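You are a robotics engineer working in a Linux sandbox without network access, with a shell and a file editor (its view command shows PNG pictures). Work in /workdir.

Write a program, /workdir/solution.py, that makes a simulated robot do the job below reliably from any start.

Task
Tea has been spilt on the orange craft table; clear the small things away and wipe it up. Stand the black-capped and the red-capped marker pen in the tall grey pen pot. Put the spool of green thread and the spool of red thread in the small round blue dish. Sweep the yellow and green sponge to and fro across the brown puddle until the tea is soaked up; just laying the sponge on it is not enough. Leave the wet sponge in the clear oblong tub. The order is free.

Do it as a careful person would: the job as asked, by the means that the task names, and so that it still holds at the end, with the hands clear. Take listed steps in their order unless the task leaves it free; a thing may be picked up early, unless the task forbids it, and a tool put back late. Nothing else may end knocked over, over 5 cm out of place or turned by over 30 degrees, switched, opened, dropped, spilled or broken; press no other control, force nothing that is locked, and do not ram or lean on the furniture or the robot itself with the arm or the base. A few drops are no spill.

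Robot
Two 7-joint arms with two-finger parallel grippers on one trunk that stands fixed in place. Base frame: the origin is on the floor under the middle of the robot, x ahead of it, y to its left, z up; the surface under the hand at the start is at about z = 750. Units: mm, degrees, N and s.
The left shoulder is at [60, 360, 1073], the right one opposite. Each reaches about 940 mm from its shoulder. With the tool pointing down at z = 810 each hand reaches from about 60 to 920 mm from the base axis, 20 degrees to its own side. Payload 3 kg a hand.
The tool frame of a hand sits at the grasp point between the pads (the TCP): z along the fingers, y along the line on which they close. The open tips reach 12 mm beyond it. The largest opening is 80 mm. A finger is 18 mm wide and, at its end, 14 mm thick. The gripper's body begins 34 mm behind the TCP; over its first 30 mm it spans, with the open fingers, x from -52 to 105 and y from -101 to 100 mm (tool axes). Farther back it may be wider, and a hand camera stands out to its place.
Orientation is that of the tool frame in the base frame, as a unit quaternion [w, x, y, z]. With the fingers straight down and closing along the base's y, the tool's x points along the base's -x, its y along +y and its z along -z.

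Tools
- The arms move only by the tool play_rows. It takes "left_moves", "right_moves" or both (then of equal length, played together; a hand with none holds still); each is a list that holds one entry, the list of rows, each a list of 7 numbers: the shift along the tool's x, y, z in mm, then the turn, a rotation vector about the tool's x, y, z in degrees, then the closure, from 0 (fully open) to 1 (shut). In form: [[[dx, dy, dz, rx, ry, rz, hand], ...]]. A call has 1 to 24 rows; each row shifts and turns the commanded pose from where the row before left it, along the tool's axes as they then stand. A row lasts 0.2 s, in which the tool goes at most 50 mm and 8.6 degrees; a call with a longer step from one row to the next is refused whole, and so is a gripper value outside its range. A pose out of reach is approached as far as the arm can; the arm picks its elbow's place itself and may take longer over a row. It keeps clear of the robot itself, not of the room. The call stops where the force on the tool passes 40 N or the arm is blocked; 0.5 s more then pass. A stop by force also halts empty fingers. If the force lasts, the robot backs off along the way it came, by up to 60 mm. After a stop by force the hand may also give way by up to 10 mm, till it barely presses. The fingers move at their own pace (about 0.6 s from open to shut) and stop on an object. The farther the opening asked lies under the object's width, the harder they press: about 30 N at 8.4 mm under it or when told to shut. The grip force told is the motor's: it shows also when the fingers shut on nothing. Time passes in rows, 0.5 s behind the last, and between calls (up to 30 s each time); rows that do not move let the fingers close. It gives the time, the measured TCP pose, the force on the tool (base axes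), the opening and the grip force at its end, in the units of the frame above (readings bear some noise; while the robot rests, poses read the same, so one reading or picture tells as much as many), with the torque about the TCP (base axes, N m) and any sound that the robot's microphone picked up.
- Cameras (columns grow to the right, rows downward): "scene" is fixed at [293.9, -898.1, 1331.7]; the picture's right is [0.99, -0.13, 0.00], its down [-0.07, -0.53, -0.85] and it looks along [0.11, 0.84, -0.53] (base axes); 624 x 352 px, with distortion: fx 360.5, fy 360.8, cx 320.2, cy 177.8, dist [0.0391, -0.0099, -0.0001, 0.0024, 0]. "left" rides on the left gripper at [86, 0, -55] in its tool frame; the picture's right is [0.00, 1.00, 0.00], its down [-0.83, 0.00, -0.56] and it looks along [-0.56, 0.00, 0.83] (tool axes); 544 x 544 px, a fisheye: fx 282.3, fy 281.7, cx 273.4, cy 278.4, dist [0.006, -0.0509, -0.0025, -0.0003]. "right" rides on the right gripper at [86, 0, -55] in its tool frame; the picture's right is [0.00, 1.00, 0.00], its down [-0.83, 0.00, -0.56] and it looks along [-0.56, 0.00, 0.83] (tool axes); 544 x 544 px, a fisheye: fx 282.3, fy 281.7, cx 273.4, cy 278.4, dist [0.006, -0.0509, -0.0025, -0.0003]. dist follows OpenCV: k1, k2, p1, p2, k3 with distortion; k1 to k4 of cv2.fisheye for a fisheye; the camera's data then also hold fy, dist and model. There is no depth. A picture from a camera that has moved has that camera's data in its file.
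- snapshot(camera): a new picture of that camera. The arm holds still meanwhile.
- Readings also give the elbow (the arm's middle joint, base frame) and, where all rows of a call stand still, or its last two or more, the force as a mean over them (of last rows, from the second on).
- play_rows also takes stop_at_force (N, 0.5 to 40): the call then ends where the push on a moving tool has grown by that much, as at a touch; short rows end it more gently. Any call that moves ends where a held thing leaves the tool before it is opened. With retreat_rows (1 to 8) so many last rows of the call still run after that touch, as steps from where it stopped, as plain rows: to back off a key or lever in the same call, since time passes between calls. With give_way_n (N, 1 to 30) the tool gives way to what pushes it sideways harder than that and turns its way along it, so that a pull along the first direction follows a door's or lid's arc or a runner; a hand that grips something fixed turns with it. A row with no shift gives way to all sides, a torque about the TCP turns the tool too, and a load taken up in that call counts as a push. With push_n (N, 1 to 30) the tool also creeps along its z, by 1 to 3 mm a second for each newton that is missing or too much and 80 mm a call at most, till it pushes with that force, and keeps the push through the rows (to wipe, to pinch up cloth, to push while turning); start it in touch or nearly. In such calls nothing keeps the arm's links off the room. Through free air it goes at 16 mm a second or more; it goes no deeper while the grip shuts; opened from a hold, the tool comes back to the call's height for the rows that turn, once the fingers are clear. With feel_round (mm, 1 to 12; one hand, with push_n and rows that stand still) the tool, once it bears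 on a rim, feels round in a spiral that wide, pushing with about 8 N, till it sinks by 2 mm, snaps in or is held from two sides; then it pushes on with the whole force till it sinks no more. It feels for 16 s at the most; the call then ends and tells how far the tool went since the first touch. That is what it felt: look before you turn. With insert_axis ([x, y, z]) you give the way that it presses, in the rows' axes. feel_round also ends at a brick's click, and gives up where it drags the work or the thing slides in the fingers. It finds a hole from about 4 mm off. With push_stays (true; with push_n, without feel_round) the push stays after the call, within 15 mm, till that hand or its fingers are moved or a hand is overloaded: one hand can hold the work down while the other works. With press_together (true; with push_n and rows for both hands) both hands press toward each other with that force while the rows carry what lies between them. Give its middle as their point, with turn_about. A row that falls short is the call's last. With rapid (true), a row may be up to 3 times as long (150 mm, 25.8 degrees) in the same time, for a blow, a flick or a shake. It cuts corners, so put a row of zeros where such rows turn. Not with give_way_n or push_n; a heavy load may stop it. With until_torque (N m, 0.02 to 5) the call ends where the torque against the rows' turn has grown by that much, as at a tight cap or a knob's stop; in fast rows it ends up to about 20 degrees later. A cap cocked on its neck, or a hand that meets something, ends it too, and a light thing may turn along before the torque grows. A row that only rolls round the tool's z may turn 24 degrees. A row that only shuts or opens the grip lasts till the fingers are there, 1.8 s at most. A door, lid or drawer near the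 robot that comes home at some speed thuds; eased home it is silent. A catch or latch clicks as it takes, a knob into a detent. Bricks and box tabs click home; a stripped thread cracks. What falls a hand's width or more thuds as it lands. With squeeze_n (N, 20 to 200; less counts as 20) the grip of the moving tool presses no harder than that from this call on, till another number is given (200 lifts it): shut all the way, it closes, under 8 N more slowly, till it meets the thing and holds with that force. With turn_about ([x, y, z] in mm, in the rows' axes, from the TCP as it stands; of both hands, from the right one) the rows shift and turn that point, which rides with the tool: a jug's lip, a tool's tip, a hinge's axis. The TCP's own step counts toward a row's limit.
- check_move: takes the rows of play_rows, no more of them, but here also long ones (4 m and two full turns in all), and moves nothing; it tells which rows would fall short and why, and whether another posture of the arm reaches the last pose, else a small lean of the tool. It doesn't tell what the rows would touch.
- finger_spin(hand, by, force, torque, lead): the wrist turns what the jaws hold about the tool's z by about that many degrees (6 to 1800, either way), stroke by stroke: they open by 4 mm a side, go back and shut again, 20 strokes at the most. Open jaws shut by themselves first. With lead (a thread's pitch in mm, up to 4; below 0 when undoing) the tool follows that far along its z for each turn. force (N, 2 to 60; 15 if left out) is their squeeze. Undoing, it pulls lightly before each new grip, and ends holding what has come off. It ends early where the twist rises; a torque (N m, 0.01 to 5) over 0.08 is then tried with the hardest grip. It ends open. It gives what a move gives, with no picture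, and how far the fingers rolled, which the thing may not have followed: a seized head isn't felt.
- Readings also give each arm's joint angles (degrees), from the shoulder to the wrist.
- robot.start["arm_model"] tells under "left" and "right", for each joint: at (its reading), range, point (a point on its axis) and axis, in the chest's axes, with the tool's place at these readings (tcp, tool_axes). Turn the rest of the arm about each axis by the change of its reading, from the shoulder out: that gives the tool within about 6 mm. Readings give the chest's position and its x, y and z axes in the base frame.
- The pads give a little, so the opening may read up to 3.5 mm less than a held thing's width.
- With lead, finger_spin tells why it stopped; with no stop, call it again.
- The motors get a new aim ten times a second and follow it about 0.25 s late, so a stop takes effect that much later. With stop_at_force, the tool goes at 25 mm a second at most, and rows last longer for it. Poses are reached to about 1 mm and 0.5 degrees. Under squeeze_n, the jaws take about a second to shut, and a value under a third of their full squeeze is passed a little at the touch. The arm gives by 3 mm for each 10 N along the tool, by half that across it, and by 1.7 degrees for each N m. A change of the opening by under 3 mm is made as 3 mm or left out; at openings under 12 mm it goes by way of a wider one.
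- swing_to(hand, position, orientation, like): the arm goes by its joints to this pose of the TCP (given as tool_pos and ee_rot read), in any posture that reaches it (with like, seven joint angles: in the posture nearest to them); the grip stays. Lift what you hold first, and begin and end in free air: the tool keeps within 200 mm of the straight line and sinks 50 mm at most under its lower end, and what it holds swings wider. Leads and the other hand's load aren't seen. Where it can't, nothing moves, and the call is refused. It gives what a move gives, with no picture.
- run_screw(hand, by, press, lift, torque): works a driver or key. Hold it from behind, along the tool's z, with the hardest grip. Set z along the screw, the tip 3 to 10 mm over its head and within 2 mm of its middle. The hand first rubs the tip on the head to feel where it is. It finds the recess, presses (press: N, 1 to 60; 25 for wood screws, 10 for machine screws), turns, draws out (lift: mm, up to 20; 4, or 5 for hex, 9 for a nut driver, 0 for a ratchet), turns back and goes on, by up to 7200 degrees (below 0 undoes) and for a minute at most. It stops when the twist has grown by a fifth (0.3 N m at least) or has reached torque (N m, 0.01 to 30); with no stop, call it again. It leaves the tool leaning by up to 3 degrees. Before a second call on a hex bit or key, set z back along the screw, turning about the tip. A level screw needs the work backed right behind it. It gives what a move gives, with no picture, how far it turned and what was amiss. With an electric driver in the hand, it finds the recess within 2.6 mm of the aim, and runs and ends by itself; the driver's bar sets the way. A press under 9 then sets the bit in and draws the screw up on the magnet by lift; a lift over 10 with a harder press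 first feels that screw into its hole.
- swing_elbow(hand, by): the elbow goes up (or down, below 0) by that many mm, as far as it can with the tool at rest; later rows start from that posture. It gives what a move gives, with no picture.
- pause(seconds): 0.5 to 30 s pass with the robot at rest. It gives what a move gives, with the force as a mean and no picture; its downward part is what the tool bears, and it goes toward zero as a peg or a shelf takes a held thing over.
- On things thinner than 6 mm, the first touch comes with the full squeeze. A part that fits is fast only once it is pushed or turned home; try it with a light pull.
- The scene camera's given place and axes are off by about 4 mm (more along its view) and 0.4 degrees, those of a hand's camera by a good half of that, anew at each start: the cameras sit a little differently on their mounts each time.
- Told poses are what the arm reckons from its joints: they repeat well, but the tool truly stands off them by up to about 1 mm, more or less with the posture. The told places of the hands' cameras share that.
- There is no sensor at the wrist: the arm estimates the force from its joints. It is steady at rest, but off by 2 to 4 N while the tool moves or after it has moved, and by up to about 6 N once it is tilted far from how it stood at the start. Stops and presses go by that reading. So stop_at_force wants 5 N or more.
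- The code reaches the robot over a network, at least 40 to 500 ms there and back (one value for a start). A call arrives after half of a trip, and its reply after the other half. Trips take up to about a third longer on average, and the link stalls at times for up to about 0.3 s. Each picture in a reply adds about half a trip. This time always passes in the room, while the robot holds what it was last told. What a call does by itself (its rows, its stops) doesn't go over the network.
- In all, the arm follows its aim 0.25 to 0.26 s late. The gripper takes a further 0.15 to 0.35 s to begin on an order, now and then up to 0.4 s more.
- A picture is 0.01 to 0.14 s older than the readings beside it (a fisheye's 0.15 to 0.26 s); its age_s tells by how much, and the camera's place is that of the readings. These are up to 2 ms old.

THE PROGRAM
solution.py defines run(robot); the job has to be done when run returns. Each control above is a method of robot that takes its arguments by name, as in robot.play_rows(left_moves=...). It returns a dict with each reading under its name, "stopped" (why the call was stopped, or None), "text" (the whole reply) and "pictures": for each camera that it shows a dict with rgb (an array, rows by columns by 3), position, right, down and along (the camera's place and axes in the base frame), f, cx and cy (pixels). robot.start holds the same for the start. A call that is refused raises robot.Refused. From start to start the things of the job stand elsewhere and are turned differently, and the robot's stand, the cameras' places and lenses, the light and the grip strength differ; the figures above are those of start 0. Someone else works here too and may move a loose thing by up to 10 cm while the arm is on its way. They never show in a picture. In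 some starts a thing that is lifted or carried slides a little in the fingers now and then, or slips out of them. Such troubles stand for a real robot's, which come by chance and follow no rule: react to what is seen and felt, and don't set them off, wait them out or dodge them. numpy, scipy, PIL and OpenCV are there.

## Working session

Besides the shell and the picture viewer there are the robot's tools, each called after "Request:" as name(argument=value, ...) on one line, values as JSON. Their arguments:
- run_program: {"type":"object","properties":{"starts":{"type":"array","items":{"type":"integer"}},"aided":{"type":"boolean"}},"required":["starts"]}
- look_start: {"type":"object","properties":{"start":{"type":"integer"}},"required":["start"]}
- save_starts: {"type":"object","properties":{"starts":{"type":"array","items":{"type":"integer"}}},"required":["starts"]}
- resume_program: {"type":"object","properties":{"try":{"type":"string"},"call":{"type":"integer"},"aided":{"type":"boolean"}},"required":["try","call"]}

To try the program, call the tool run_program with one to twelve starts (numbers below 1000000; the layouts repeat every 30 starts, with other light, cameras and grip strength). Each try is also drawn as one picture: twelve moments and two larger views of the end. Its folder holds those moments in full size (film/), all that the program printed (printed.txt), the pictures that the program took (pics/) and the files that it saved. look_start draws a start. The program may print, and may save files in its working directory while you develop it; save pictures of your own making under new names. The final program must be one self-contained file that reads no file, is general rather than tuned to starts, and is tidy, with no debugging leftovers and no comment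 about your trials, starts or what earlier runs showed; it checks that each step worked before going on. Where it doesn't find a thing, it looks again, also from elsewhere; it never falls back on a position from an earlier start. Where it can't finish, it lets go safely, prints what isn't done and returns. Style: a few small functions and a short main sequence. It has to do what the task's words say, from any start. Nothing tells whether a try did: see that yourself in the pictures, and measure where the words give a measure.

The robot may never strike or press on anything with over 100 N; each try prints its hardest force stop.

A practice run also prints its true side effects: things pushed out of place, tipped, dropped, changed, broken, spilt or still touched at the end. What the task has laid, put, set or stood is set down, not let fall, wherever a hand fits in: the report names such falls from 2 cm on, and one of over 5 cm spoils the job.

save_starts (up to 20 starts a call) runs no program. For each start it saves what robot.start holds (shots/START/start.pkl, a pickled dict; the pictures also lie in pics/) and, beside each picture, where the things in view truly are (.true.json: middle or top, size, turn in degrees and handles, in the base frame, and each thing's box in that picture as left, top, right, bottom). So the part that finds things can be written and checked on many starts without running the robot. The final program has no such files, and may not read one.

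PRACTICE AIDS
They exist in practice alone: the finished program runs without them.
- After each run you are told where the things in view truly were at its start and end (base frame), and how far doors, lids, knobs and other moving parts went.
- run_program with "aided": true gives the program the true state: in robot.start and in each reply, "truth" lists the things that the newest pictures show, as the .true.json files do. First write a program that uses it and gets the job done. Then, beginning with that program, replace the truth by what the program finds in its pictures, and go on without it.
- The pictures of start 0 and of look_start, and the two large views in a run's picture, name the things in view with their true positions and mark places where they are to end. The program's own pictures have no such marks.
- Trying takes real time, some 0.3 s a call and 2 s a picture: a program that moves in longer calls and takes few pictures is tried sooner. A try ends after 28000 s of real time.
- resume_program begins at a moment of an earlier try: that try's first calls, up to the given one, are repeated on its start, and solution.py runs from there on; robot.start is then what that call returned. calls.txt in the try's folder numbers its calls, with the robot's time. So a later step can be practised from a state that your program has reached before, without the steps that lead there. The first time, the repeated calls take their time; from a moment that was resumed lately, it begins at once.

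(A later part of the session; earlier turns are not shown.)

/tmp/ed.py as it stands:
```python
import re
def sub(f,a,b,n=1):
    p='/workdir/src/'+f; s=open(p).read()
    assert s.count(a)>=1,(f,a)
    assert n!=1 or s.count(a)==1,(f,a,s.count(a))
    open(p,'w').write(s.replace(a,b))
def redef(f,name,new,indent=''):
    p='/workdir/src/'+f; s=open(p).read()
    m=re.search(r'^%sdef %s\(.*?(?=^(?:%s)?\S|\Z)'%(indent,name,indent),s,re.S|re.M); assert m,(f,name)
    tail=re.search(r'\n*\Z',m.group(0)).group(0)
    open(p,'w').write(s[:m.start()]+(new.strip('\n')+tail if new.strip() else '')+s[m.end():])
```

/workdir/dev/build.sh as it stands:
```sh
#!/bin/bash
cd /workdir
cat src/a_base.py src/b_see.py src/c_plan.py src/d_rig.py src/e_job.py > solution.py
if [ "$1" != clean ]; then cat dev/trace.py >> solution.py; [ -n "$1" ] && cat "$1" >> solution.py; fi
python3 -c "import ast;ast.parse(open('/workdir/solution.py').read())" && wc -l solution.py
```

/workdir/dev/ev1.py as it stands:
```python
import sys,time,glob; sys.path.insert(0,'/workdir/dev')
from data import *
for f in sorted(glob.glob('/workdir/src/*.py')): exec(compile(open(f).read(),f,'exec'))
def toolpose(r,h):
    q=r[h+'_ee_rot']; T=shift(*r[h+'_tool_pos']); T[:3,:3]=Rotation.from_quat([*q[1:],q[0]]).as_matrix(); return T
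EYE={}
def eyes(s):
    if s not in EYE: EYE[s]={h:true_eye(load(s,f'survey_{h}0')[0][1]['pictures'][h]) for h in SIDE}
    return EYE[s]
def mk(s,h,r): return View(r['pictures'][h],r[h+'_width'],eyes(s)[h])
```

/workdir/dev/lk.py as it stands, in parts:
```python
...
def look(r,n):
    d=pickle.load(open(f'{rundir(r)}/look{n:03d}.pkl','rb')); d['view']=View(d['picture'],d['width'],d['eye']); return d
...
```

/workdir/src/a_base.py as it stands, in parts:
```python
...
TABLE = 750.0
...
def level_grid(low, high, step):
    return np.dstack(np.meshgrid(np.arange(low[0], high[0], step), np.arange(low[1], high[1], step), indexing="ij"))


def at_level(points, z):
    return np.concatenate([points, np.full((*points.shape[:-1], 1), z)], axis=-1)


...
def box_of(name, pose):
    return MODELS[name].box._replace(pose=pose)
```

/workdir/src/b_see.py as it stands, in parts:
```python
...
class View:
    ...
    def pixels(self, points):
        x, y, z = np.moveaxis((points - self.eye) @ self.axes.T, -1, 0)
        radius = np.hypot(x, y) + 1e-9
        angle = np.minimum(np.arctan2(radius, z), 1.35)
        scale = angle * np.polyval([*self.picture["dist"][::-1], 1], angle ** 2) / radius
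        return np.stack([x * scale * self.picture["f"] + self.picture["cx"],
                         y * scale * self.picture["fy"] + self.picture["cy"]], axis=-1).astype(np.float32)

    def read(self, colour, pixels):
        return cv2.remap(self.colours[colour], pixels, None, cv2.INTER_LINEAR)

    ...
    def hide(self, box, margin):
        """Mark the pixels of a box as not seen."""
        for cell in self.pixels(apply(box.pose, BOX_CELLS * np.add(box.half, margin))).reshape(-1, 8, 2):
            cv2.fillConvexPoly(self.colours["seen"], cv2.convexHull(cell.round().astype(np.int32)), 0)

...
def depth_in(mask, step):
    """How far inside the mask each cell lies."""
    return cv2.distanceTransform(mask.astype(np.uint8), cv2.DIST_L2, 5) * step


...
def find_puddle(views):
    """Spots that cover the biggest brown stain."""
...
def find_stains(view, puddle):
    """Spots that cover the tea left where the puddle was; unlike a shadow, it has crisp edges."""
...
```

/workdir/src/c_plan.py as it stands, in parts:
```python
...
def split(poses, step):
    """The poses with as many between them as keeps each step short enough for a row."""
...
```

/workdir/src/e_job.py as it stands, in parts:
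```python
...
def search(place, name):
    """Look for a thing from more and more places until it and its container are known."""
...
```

```bash
cd /workdir && cat dev/lk.py; for r in 133 135 137; do echo == $r; grep -nE -B1 "tea [0-9]" runs/015_start$r/printed.txt | grep look | tr '\n' ' '; echo; done; sed -n 186,202p runs/015_start134/printed.txt | cut -c1-200; sed -n 349,354p runs/015_start137/printed.txt | cut -c1-250; sed -n 82,148p runs/015_start137/printed.txt | cut -c1-170
```

```text
import sys; sys.path.insert(0,'/workdir/dev')
from ev1 import *
from PIL import Image, ImageDraw
def rundir(r): return glob.glob(f'/workdir/runs/*{r}*')[0] if not r.startswith('/') else r
def look(r,n):
    d=pickle.load(open(f'{rundir(r)}/look{n:03d}.pkl','rb')); d['view']=View(d['picture'],d['width'],d['eye']); return d
def outline(im,view,name,pose,col,k=1,off=(0,0)):
    for c,*rings in MODELS[name].parts:
        px=view.pixels(apply(pose,np.vstack(rings)))
        h=cv2.convexHull((((px+0.5-off)*k-0.5)*16).astype(np.int32))
        cv2.polylines(im,[h],True,col,1,cv2.LINE_AA,4)
if __name__=='__main__':
    r=sys.argv[1]; ns=list(map(int,sys.argv[2].split(','))); ims=[]
    cols=int(sys.argv[3]) if len(sys.argv)>3 else 3
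    for n in ns:
        d=look(r,n); im=np.ascontiguousarray(d['picture']['rgb'].copy())
        if d['load'] and len(sys.argv)>4: outline(im,d['view'],d['load'][0],d['view'].tool@d['load'][1],(0,255,255))
        cv2.putText(im,str(n),(5,20),0,0.7,(255,255,0),2); ims.append(im)
    while len(ims)%cols: ims.append(0*ims[0])
    Image.fromarray(np.vstack([np.hstack(ims[i:i+cols]) for i in range(0,len(ims),cols)])).save('/workdir/view/m.png')
== 133
270-  #166 look 43 right  304-  #198 look 47 left  334-  #220 look 51 right  363-  #241 look 55 right  392-  #262 look 59 right  421-  #283 look 63 right  450-  #304 look 67 right  479-  #325 look 71 right  
== 135
245-  #163 look 37 left  275-  #187 look 41 right  304-  #208 look 45 right  333-  #229 look 49 right  363-  #250 look 53 right  392-  #271 look 57 right  421-  #292 look 61 right  450-  #313 look 65 right  
== 137
246-  #157 look 42 left  276-  #179 look 46 right  305-  #201 look 50 right  334-  #223 look 54 right  414-  #276 look 67 right  443-  #298 look 71 right  472-  #321 look 75 right  
    find dish: (693.8,-326.8,773.0) z[0.00,0.00,1.00] L0.81 err [-0.2  0.2  0. ]
    find red spool: (697.7,-308.7,779.2) z[0.00,0.00,1.00] L0.61 err [-0.3  0.3  0.2]
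WIPE_UP []  (call 109, cpu 42)
  PICK ['left', 'sponge']  (call 109, cpu 42)
    #110 t228 r move n6 -> (479,-481,1100) lean(-0,10) yaw0 err1.2 ok F[0 0 1] w40.6/0.1 q5-7 [ -5  76 -13] model b75 r-14 sp264
    option c139 (748,-75,774) lean(0,-7) yaw-88 op80
    #113 t236 l move n15 -> (747,-76,875) lean(0,-7) yaw-88 err1.8 ok F[0 0 0] w79.9/0.0 q5-7 [-13  62 -50] model b62 r-52 sp13
    glance ['left', 'sponge']
      #114 look 32 left 
      find sponge: (752.2,-71.9,766.0) z[0.00,0.00,1.00] L0.78 err [1.2 2.1 0. ]
    !! best_option OutOfReach('the left hand has no way there')
    !! pick OutOfReach('the left hand has no way there')
  PICK ['right', 'sponge']  (call 114, cpu 42)
    #116 t244 l move n15 -> (480,481,1098) lean(0,10) yaw-0 err2.1 ok F[ 1 -2  1] w79.9/0.1 q5-7 [ -5  76 -12] model b75 r-14 sp263
    !! best_option OutOfReach('the right hand has no way there')
    !! pick OutOfReach('the right hand has no way there')
  RECOVER []  (call 116, cpu 42)
  SWEEP_TEA ['right']  (call 231, cpu 87)
    STOPPED stopped in row 9 (right hand): the held thing left the tool; the commanded pose is now the measured one
    #233 t493 r move n6 -> (613,-72,804) lean(-0,-0) yaw84 err22.9 SHORT of (605,-67,783) lean(0,-0) yaw90 F[ 0 -1  1] w48.7/4.9 q5-7 [-29  38 -38] model b34 r-57 sp180
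    !! sweep_tea Setback('the sponge was held up')
  RECOVER []  (call 233, cpu 89)
trying again: the sponge was held up
  PICK ['left', 'red pen']  (call 47, cpu 24)
    option c61 (866,460,770) lean(28,-5) yaw-89 op46
    #49 t109 l move n8 -> (866,461,870) lean(28,-5) yaw-89 err1.5 ok F[-2 -3 -3] w79.9/0.1 q5-7 [-28  63 -78] model b64 r-77 sp14
    glance ['left', 'red pen']
      #50 look 15 left 
      find red pen: (865.4,507.2,759.0) z[-0.00,-1.00,0.00] L0.82 err [1.4 1.2 0. ]
    option c47 (864,460,770) lean(28,-5) yaw-89 op46
    #52 t115 l move{'stop_at_force': 10} n2 -> (864,460,770) lean(28,-5) yaw-89 err0.8 ok F[ 0  0 -2] w46.1/0.1 q5-7 [-29  58 -75] model b59 r-74 sp7
    glance ['left', 'red pen']
      #53 look 16 left 
      find red pen: (865.6,508.4,759.0) z[-0.01,-1.00,0.00] L0.75 err [1.6 2.4 0. ]
    #54 fingers 0 -> w19.0 f20.2
    #55 t119 l move{'step': 20} n1 -> (864,460,800) lean(28,-5) yaw-89 err0.4 ok F[ 1  0 -2] w19.0/20.2 q5-7 [-29  59 -76] model b60 r-75 sp11
  option c53 (749,584,867) lean(-49,-28) yaw-60 op32
  #57 t124 l move n7 -> (748,583,1017) lean(-22,-13) yaw-60 err1.1 ok F[-2 -2 -1] w19.0/19.9 q5-7 [ 18  62 -90] model b64 r-96 sp82
  glance ['left', 'pot']
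    held red pen: [36.5  0.  31.4] tilt62.0 -> [36.1  0.  35.7] tilt62.4 L0.66
    #58 look 17 left pot L0.79
    find pot: (775.2,582.3,799.0) z[0.00,0.00,1.00] L0.79 err [1.2 0.3 0. ]
  option c35 (747,587,869) lean(-50,-29) yaw-60 op32
  LET_DOWN ['left', 'pot']  (call 59, cpu 28)
    #60 t127 l move n1 -> (747,588,1016) lean(-50,-29) yaw-60 err0.8 ok F[-4  2 -4] w19.0/20.0 q5-7 [  44   66 -110] model b75 r-116 sp83
    #61 t134 l move{'stop_at_force': 10} n2 -> (745,588,876) lean(-49,-29) yaw-60 err1.5 ok F[-3  1 -3] w19.0/20.7 q5-7 [  44   58 -119] model b69 r-126 sp81
    #62 t136 l move{'step': 1.5, 'stop_at_force': 6} n1 -> (747,587,870) lean(-50,-29) yaw-60 err0.9 ok F[-4  0 -1] w19.0/20.0 q5-7 [  44   58 -120] model b69 r-127 sp79
    held red pen: [36.1  0.  35.7] tilt62.4 -> [36.1  0.  36.1] tilt61.9 L0.41
    #63 look 18 left pot L0.33
    #64 fingers 32 -> w32.1 f0.0
    #65 t141 l move{'step': 25} n2 -> (748,584,1018) lean(-21,-13) yaw-60 err0.6 ok F[-1  1 -1] w32.1/0.0 q5-7 [ 18  62 -91] model b64 r-96 sp83
  inspect ['left', 'red pen']
    #66 look 19 left 
    find pot: (774.5,582.1,799.0) z[0.00,0.00,1.00] L0.70 err [0.5 0.1 0. ]
    find red pen: NONE
    #67 t146 l move n6 -> (742,571,958) lean(-3,10) yaw17 err0.9 ok F[-1 -2 -3] w32.1/0.0 q5-7 [ 3 78 -1] model b79 r0 sp46
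    #68 look 20 left 
    find pot: (774.5,582.6,799.0) z[0.00,0.00,1.00] L0.72 err [0.5 0.6 0. ]
    find red pen: NONE
    #69 t150 l move n5 -> (765,549,959) lean(-10,3) yaw72 err0.4 ok F[ 0 -1 -3] w32.1/0.2 q5-7 [16 73 49] model b72 r52 sp50
    #70 look 21 left 
    find pot: (774.6,582.9,799.0) z[0.00,0.00,1.00] L0.72 err [0.6 0.9 0. ]
    find red pen: NONE
    #71 t157 l move n8 -> (748,604,959) lean(6,8) yaw-38 err0.3 ok F[ 0 -1 -3] w32.1/0.0 q5-7 [ -9  73 -52] model b73 r-52 sp49
    #72 look 22 left 
    find pot: (774.5,582.8,799.0) z[0.00,0.00,1.00] L0.71 err [0.5 0.8 0. ]
    find red pen: NONE
survey []
  #73 t166 l move n12 -> (559,170,1099) lean(0,10) yaw-0 err1.0 ok F[1 0 0] w79.9/0.1 q5-7 [ 3 77 19] model b77 r18 sp180
  #74 look 23 left 
  #75 t169 l move n6 -> (699,331,1080) lean(0,10) yaw-0 err1.0 ok F[ 0 -1 -2] w79.9/0.1 q5-7 [-2 83  4] model b83 r2 sp88
  #76 look 24 left 
  #77 t172 l move n7 -> (479,479,1100) lean(0,10) yaw-0 err2.0 ok F[ 0 -3 -3] w79.9/0.0 q5-7 [ -3  76 -13] model b76 r-14 sp263
  #78 look 25 left 
  #79 t176 r move n9 -> (561,-169,1100) lean(0,10) yaw-0 err1.0 ok F[-1 -1  0] w79.9/0.0 q5-7 [ 3 77 19] model b78 r19 sp178
  #80 look 26 right 
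  #81 t179 r move n6 -> (700,-331,1080) lean(0,10) yaw-0 err0.7 ok F[ 0 -1 -1] w79.9/0.0 q5-7 [ 0 83  2] model b83 r2 sp88
  #82 look 27 right 
  #83 t183 r move n7 -> (480,-479,1100) lean(0,10) yaw-0 err1.2 ok F[0 0 1] w79.9/0.0 q5-7 [ -4  76 -12] model b76 r-14 sp263
  #84 look 28 right 
  find pot: (775.1,582.8,799.0) z[0.00,0.00,1.00] L0.68 err [1.1 0.8 0. ]
  find dish: (802.3,-500.2,773.0) z[0.00,0.00,1.00] L0.89 err [-0.7  0.8  0. ]
  find tub: (652.6,-285.0,780.5) z[0.00,0.00,1.00] L0.86 err [-0.4  1.   0.5]
  find black pen: (779.9,570.3,819.0) z[0.07,-0.42,0.90] L0.58 err [2.9 0.3 1. ]
  find red pen: (748.0,582.4,825.5) z[-0.01,0.00,1.00] L0.71 err [ 1.  -0.6  3.5]
  find green spool: (609.1,-174.6,771.5) z[0.00,0.00,1.00] L0.82 err [0.1 0.4 0.5]
  find red spool: (699.1,-166.3,771.5) z[0.00,0.00,1.00] L0.83 err [0.1 0.7 0.5]
  find sponge: (744.3,-88.9,766.0) z[0.00,0.00,1.00] L0.82 err [0.3 0.1 0. ]
PUT_AWAY ['green spool']  (call 84, cpu 54)
  PICK ['right', 'green spool']  (call 84, cpu 54)
```

```bash
cd /workdir && python3 - <<'EOF'
import sys; sys.path.insert(0,'dev')
from lk import *
ims=[]
for r,ns in (('015_start133',(43,47,51)),('015_start135',(37,41,45)),('015_start137',(42,46,50))):
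    for n in ns:
        d=look(r,n); im=np.ascontiguousarray(d['picture']['rgb'].copy()); cv2.putText(im,r[-3:]+' '+str(n),(5,20),0,0.7,(255,255,0),2); ims.append(im[0:420])
Image.fromarray(np.vstack([np.hstack(ims[i:i+3]) for i in range(0,9,3)])).save('view/m.png')
EOF
```

```text
(no output)
```

View /workdir/view/m.png

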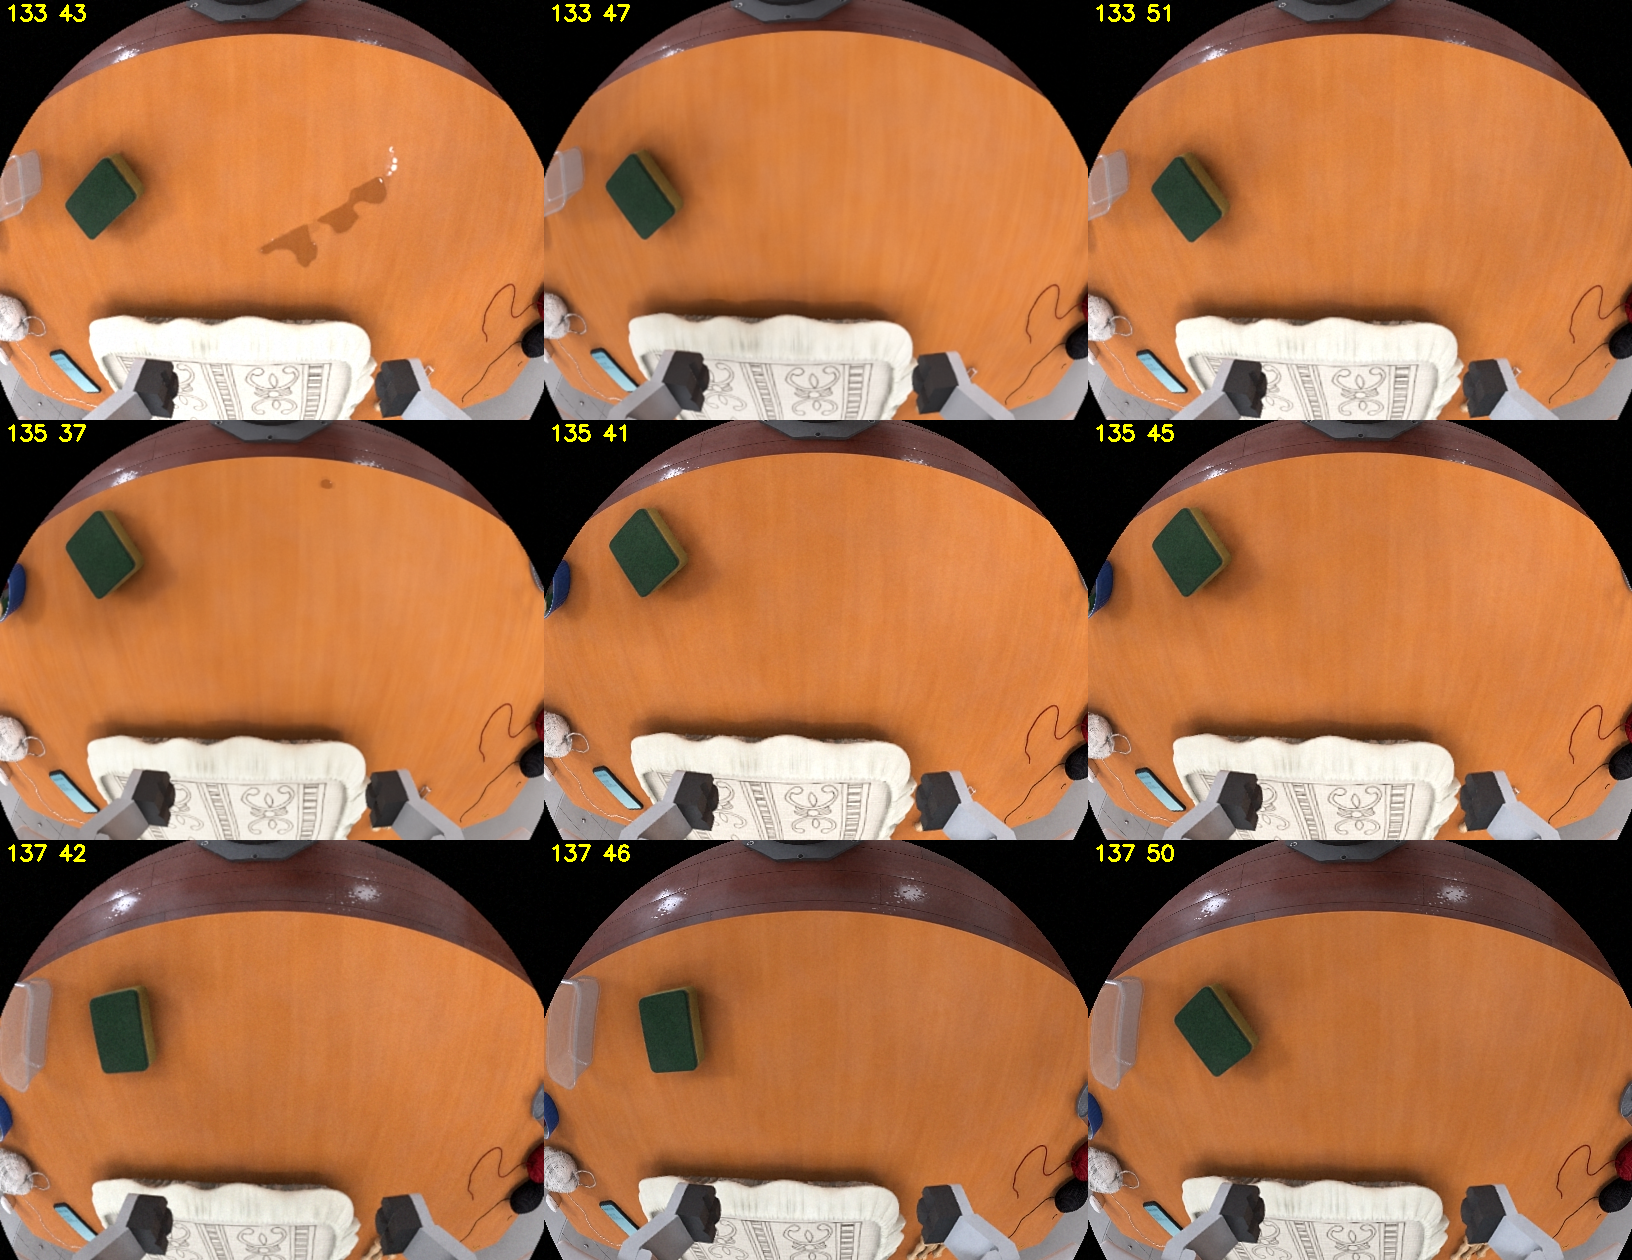

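```bash
cd /workdir && cat > dev/st.py <<'EOF'
import sys; sys.path.insert(0,'dev')
from lk import *
def puddle_of(r):
    vs=[look(r,n) for n in (1,4)]
    views=[d['view'] for d in vs]
    things=look(r,7)['things']
    for v in views:
        for nm,p in things.items(): v.hide(box_of(nm,p),7)
    return find_puddle(views)
if __name__=='__main__':
  ims=[]
  for r,ns in (('015_start133',(43,47)),('015_start135',(37,41)),('015_start137',(42,46))):
    puddle=puddle_of(r)
    for n in ns:
        d=look(r,n); view=d['view']
        for nm,p in d['things'].items(): view.hide(box_of(nm,p),7)
        st=find_stains(view,puddle)
        im=np.ascontiguousarray(d['picture']['rgb'].copy())
        im[view.colours['seen']<0.5]//=2
        k=2; im=cv2.resize(im,None,fx=k,fy=k,interpolation=cv2.INTER_CUBIC)
        for p in view.pixels(at_level(puddle,TABLE)): cv2.circle(im,tuple((p*k).astype(int)),0,(255,255,255),-1)
        if len(st):
            for p in view.pixels(at_level(st,TABLE)): cv2.circle(im,tuple((p*k).astype(int)),1,(0,0,255),-1)
        ims.append(im[80:620,100:900]); print(r,n,len(st),d['things']['sponge'][:3,3])
  Image.fromarray(np.vstack([np.hstack(ims[i:i+2]) for i in range(0,6,2)])).save('view/m.png')
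EOF
python3 dev/st.py
```

```text
015_start133 43 257 [ 690. -110.  765.]
015_start133 47 22 [ 690. -110.  765.]
015_start135 37 24 [ 610. -190.  765.]
015_start135 41 14 [ 610. -190.  765.]
015_start137 42 32 [ 690. -110.  765.]
015_start137 46 43 [ 690. -110.  765.]
```

View /workdir/view/m.png

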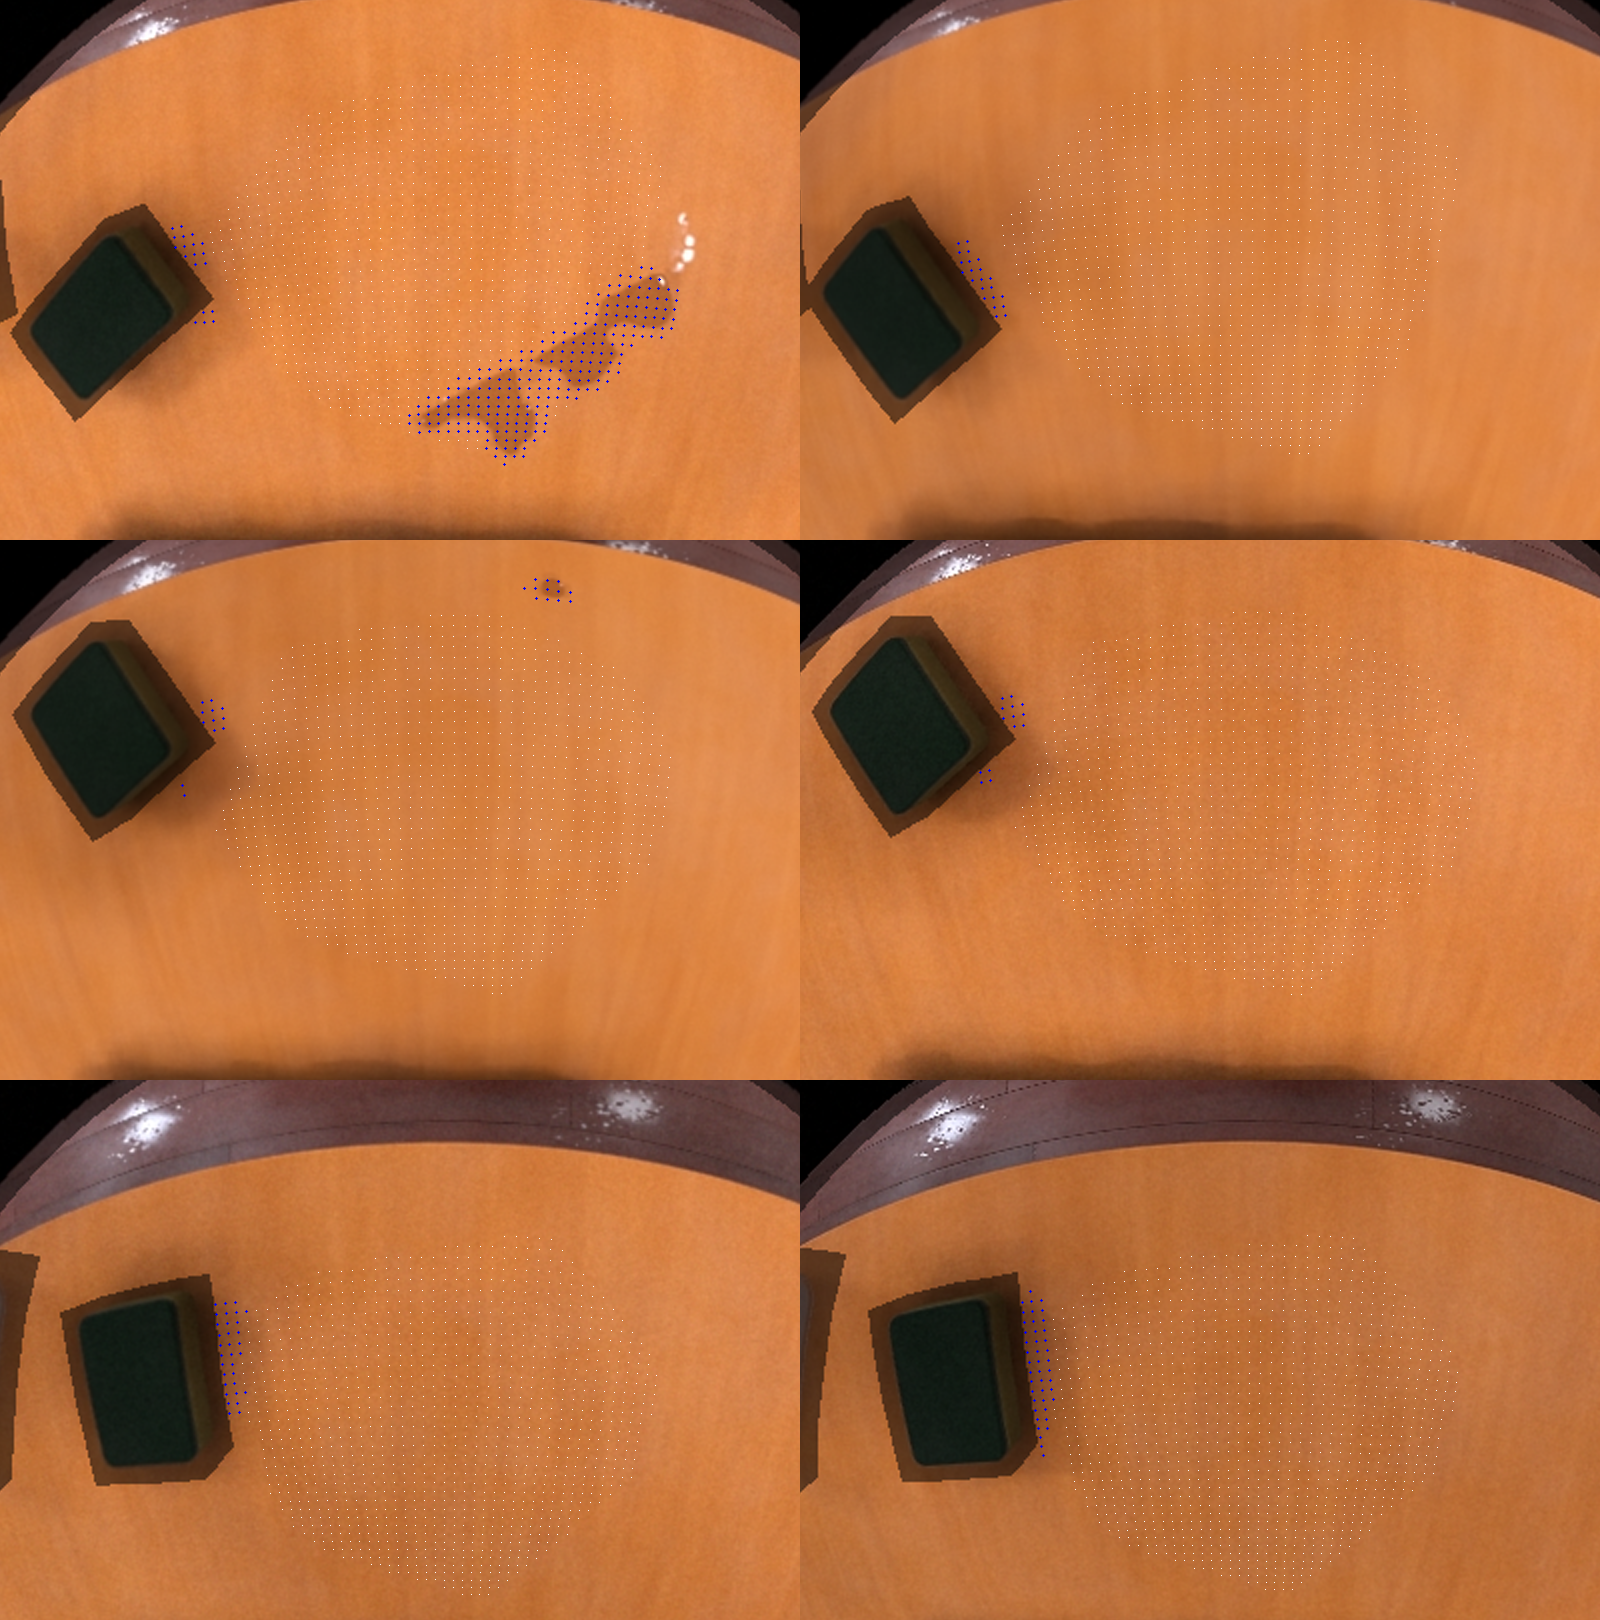

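```bash
cd /workdir && cat > dev/st2.py <<'EOF'
import sys; sys.path.insert(0,'dev')
from st import *
ims=[]
for r in ('015_start133','015_start135','015_start137'):
    puddle=puddle_of(r)
    for n in (1,4):
        d=look(r,n); view=d['view']
        im=np.ascontiguousarray(d['picture']['rgb'].copy())
        k=2; im=cv2.resize(im,None,fx=k,fy=k,interpolation=cv2.INTER_CUBIC)
        h=cv2.convexHull((view.pixels(at_level(puddle,TABLE))*k).astype(np.int32)); cv2.polylines(im,[h],True,(255,255,255),1)
        ims.append(im[220:700,200:1000])
Image.fromarray(np.vstack([np.hstack(ims[i:i+2]) for i in range(0,6,2)])).save('view/m.png')
EOF
python3 dev/st2.py
```

```text
(no output)
```

View /workdir/view/m.png

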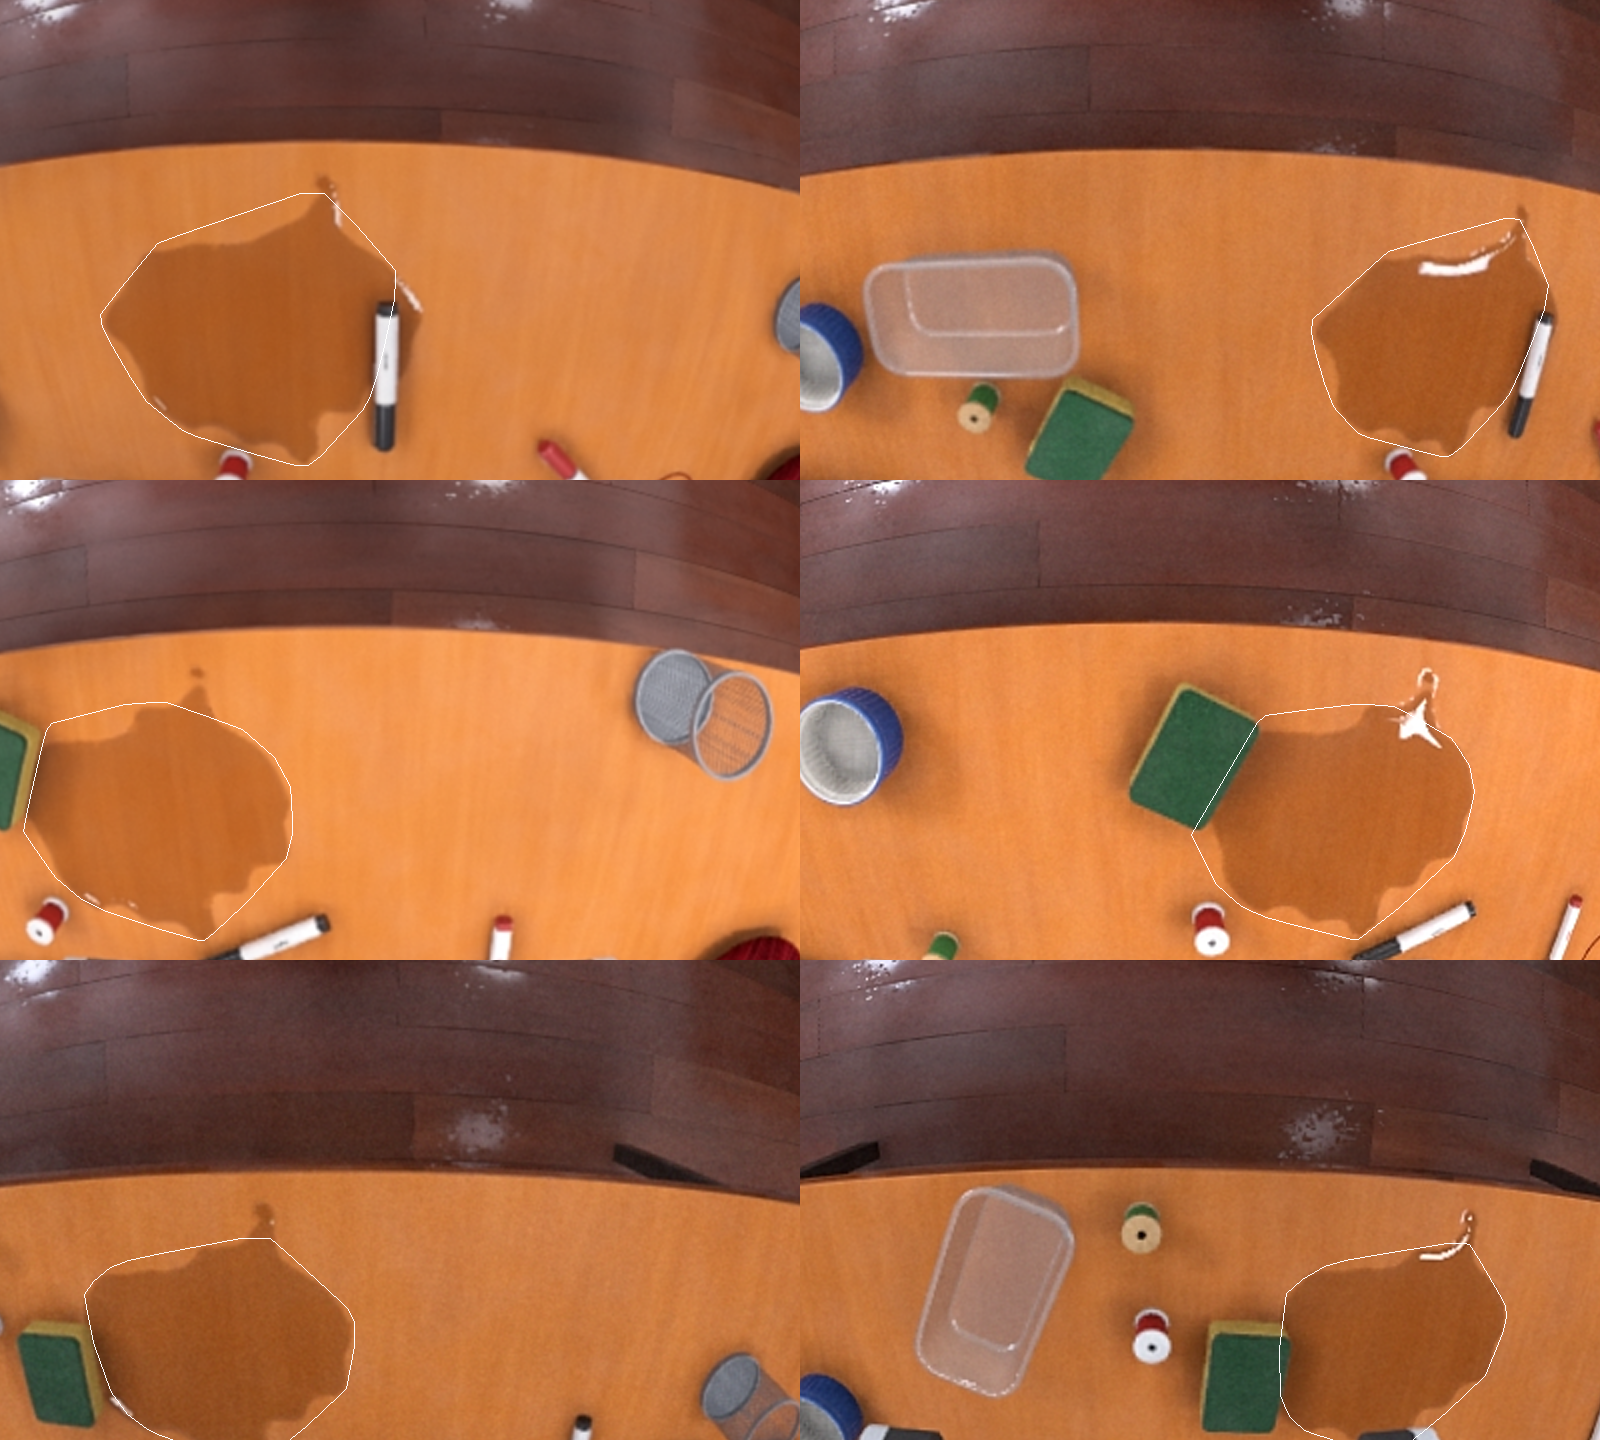

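```bash
cd /workdir && export OMP_NUM_THREADS=1 OPENBLAS_NUM_THREADS=1 && python3 - <<'EOF'
exec(open('/tmp/ed.py').read())
redef('b_see.py','find_stains','''
def find_stains(view, puddle):
    """Spots that cover the tea left where the puddle was; unlike a shadow, it has crisp edges or glints."""
    step = 1.5
    grid = level_grid(puddle.min(axis=0) - 70, puddle.max(axis=0) + 70, step)
    pixels = view.pixels(at_level(grid, TABLE))
    shade, seen = view.read("shade", pixels), view.read("seen", pixels) > 0.5
    bare = (view.read("table", pixels) > 0.4) & (shade[..., 0] > -0.65)
    bright = ~bare & (shade[..., 2] > 0)
    glints = bright & (depth_in(depth_in(bright, step) < 10, step) > 25)

    def slope(blur):
        return np.hypot(*np.gradient(cv2.GaussianBlur(shade[..., :2].mean(axis=2), (0, 0), blur / step), step))

    near = KDTree(puddle).query(grid)[0] < 40
    edges = near & (slope(1.5) - slope(6) > 0.012) & (depth_in(seen & (bare | glints), step) > 7)
    stains = depth_in(depth_in(~edges, step) < 20, step) > 14
    return grid[::4, ::4][stains[::4, ::4]]
''')
EOF
dev/build.sh clean
cat > dev/st3.py <<'EOF'
import sys,re; sys.path.insert(0,'dev')
from st import *
ims=[]
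for r in sorted(sum([glob.glob('/workdir/runs/'+a+'*') for a in sys.argv[1:]],[])):
    L=open(r+'/printed.txt').read().split('\n')
    ns=[(int(re.search(r'look (\d+)',L[i-1]).group(1)),int(l.split()[1])) for i,l in enumerate(L) if l.strip().startswith('tea ') and ' look ' in L[i-1]]
    if not ns: continue
    puddle=puddle_of(r); out=[]
    for n,old in ns:
        d=look(r,n); view=d['view']
        for nm,p in d['things'].items(): view.hide(box_of(nm,p),7)
        if d['load']: view.hide(box_of(d['load'][0],view.tool@d['load'][1]),3)
        st=find_stains(view,puddle); out.append((n,old,len(st)))
        if len(st):
            im=np.ascontiguousarray(d['picture']['rgb'].copy())
            for p in view.pixels(at_level(st,TABLE)): cv2.circle(im,tuple(p.astype(int)),0,(0,0,255),-1)
            cv2.putText(im,r[-7:]+' '+str(n),(100,40),0,0.6,(255,255,0),2); ims.append(im[20:340,70:470])
    print(r[-14:],out)
while len(ims)%4: ims.append(0*ims[0])
Image.fromarray(np.vstack([np.hstack(ims[i:i+4]) for i in range(0,min(len(ims),16),4)])).save('view/m.png')
EOF
python3 dev/st3.py 012 013 015
```

```text
1211 solution.py
s/015_start132 [(32, 185, 155)]
s/015_start133 [(43, 257, 274), (47, 22, 0), (51, 21, 0), (55, 21, 0), (59, 23, 0), (63, 21, 0), (67, 21, 0), (71, 20, 0)]
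s/015_start135 [(37, 24, 17), (41, 14, 4), (45, 14, 0), (49, 14, 0), (53, 17, 0), (57, 13, 0), (61, 22, 3), (65, 11, 4)]
s/015_start137 [(42, 32, 0), (46, 43, 0), (50, 31, 3), (54, 43, 0), (67, 44, 0), (71, 35, 0), (75, 4, 0)]/workdir/src/b_see.py:173: RuntimeWarning: overflow encountered in multiply
  return cv2.distanceTransform(mask.astype(np.uint8), cv2.DIST_L2, 5) * step
```

View /workdir/view/m.png

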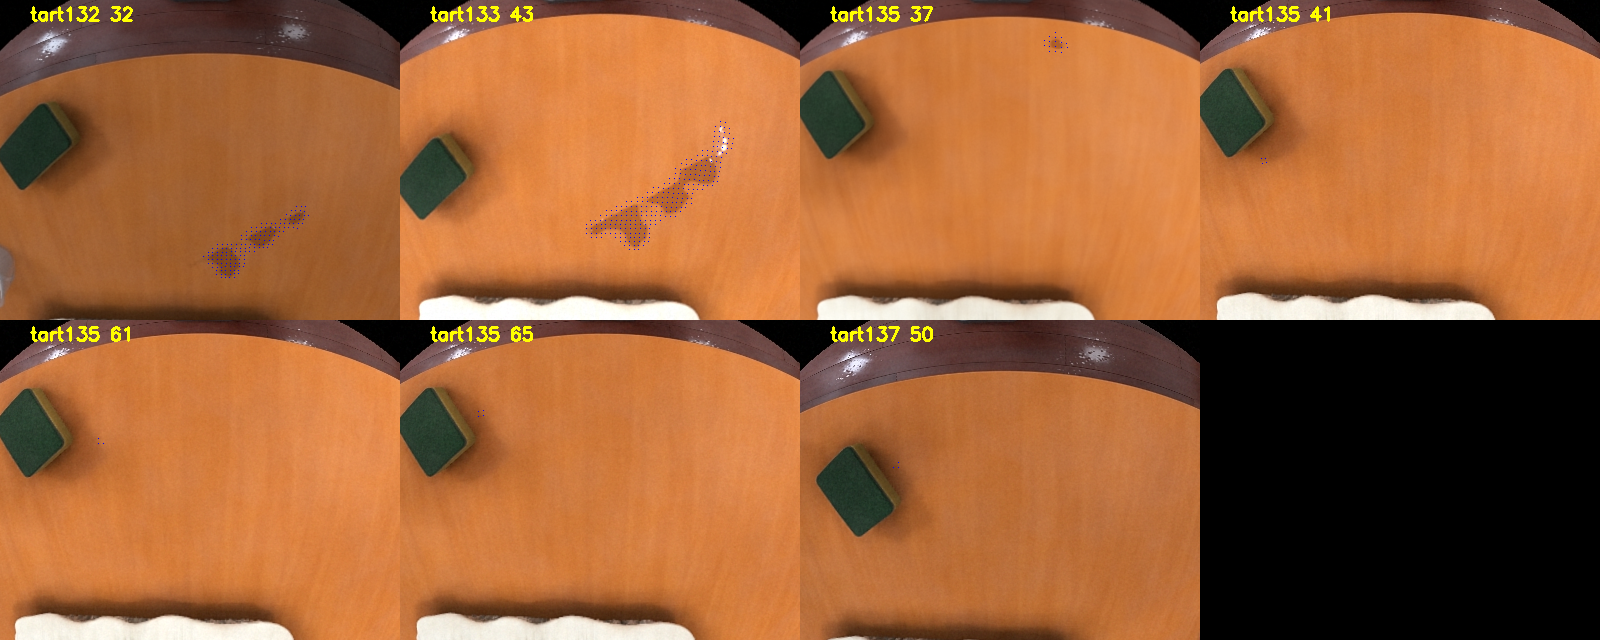

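```bash
cd /workdir && export OMP_NUM_THREADS=1 OPENBLAS_NUM_THREADS=1 && python3 - <<'EOF'
exec(open('/tmp/ed.py').read())
sub('b_see.py','''    stains = depth_in(depth_in(~edges, step) < 20, step) > 14
''','''    edges &= cv2.blur(edges.astype(np.float32), (7, 7)) > 0.2
    stains = depth_in(depth_in(~edges, step) < 20, step) > 14
''')
sub('b_see.py','''cv2.DIST_L2, 5) * step''','''cv2.DIST_L2, 5).clip(max=1e4) * step''')
EOF
dev/build.sh clean
python3 - <<'EOF'
s=open('/workdir/dev/st3.py').read()
s=s.replace("""    ns=[(int(re.search(r'look (\\d+)',L[i-1]).group(1)),int(l.split()[1])) for i,l in enumerate(L) if l.strip().startswith('tea ') and ' look ' in L[i-1]]
""","""    ns=[]; last=0
    for l in L:
        m=re.search(r'#\\d+ look (\\d+)',l)
        if m: last=int(m.group(1))
        if l.strip().startswith('tea ') and last>12: ns.append((last,int(l.split()[1])))
""")
open('/workdir/dev/st3.py','w').write(s)
EOF
python3 dev/st3.py 012 013 015
```

```text
1212 solution.py
ns/012_start41 [(25, 2, 0), (26, 2, 0), (27, 2, 0), (28, 2, 0), (29, 2, 0), (30, 2, 0), (31, 2, 0), (32, 2, 0)]
ns/012_start44 [(40, 2, 26), (41, 2, 0), (42, 2, 0), (43, 2, 0), (44, 2, 0), (45, 2, 0), (46, 2, 0), (47, 2, 0)]
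s/013_start102 [(25, 176, 177), (26, 151, 145), (27, 147, 144), (30, 0, 0)]
s/013_start103 [(29, 234, 274), (32, 241, 276), (35, 236, 277), (38, 240, 275), (41, 240, 277), (44, 239, 278), (47, 239, 276), (50, 236, 274)]
s/013_start104 [(34, 33, 35), (35, 0, 0)]
s/013_start105 [(28, 0, 0)]
s/013_start107 [(35, 0, 0)]
s/013_start111 [(34, 6, 0), (35, 0, 0)]
s/013_start113 [(29, 0, 0)]
s/013_start119 [(40, 4, 15), (41, 0, 0)]
s/015_start132 [(32, 185, 155), (36, 0, 0)]
s/015_start133 [(43, 257, 274), (47, 22, 0), (51, 21, 0), (55, 21, 0), (59, 23, 0), (63, 21, 0), (67, 21, 0), (71, 20, 0)]
s/015_start135 [(37, 24, 17), (41, 14, 0), (45, 14, 0), (49, 14, 0), (53, 17, 0), (57, 13, 0), (61, 22, 0), (65, 11, 0)]
s/015_start137 [(42, 32, 0), (46, 43, 0), (50, 31, 0), (54, 43, 0), (67, 44, 0), (71, 35, 0), (75, 4, 0)]
s/015_start149 [(39, 0, 0)]
```

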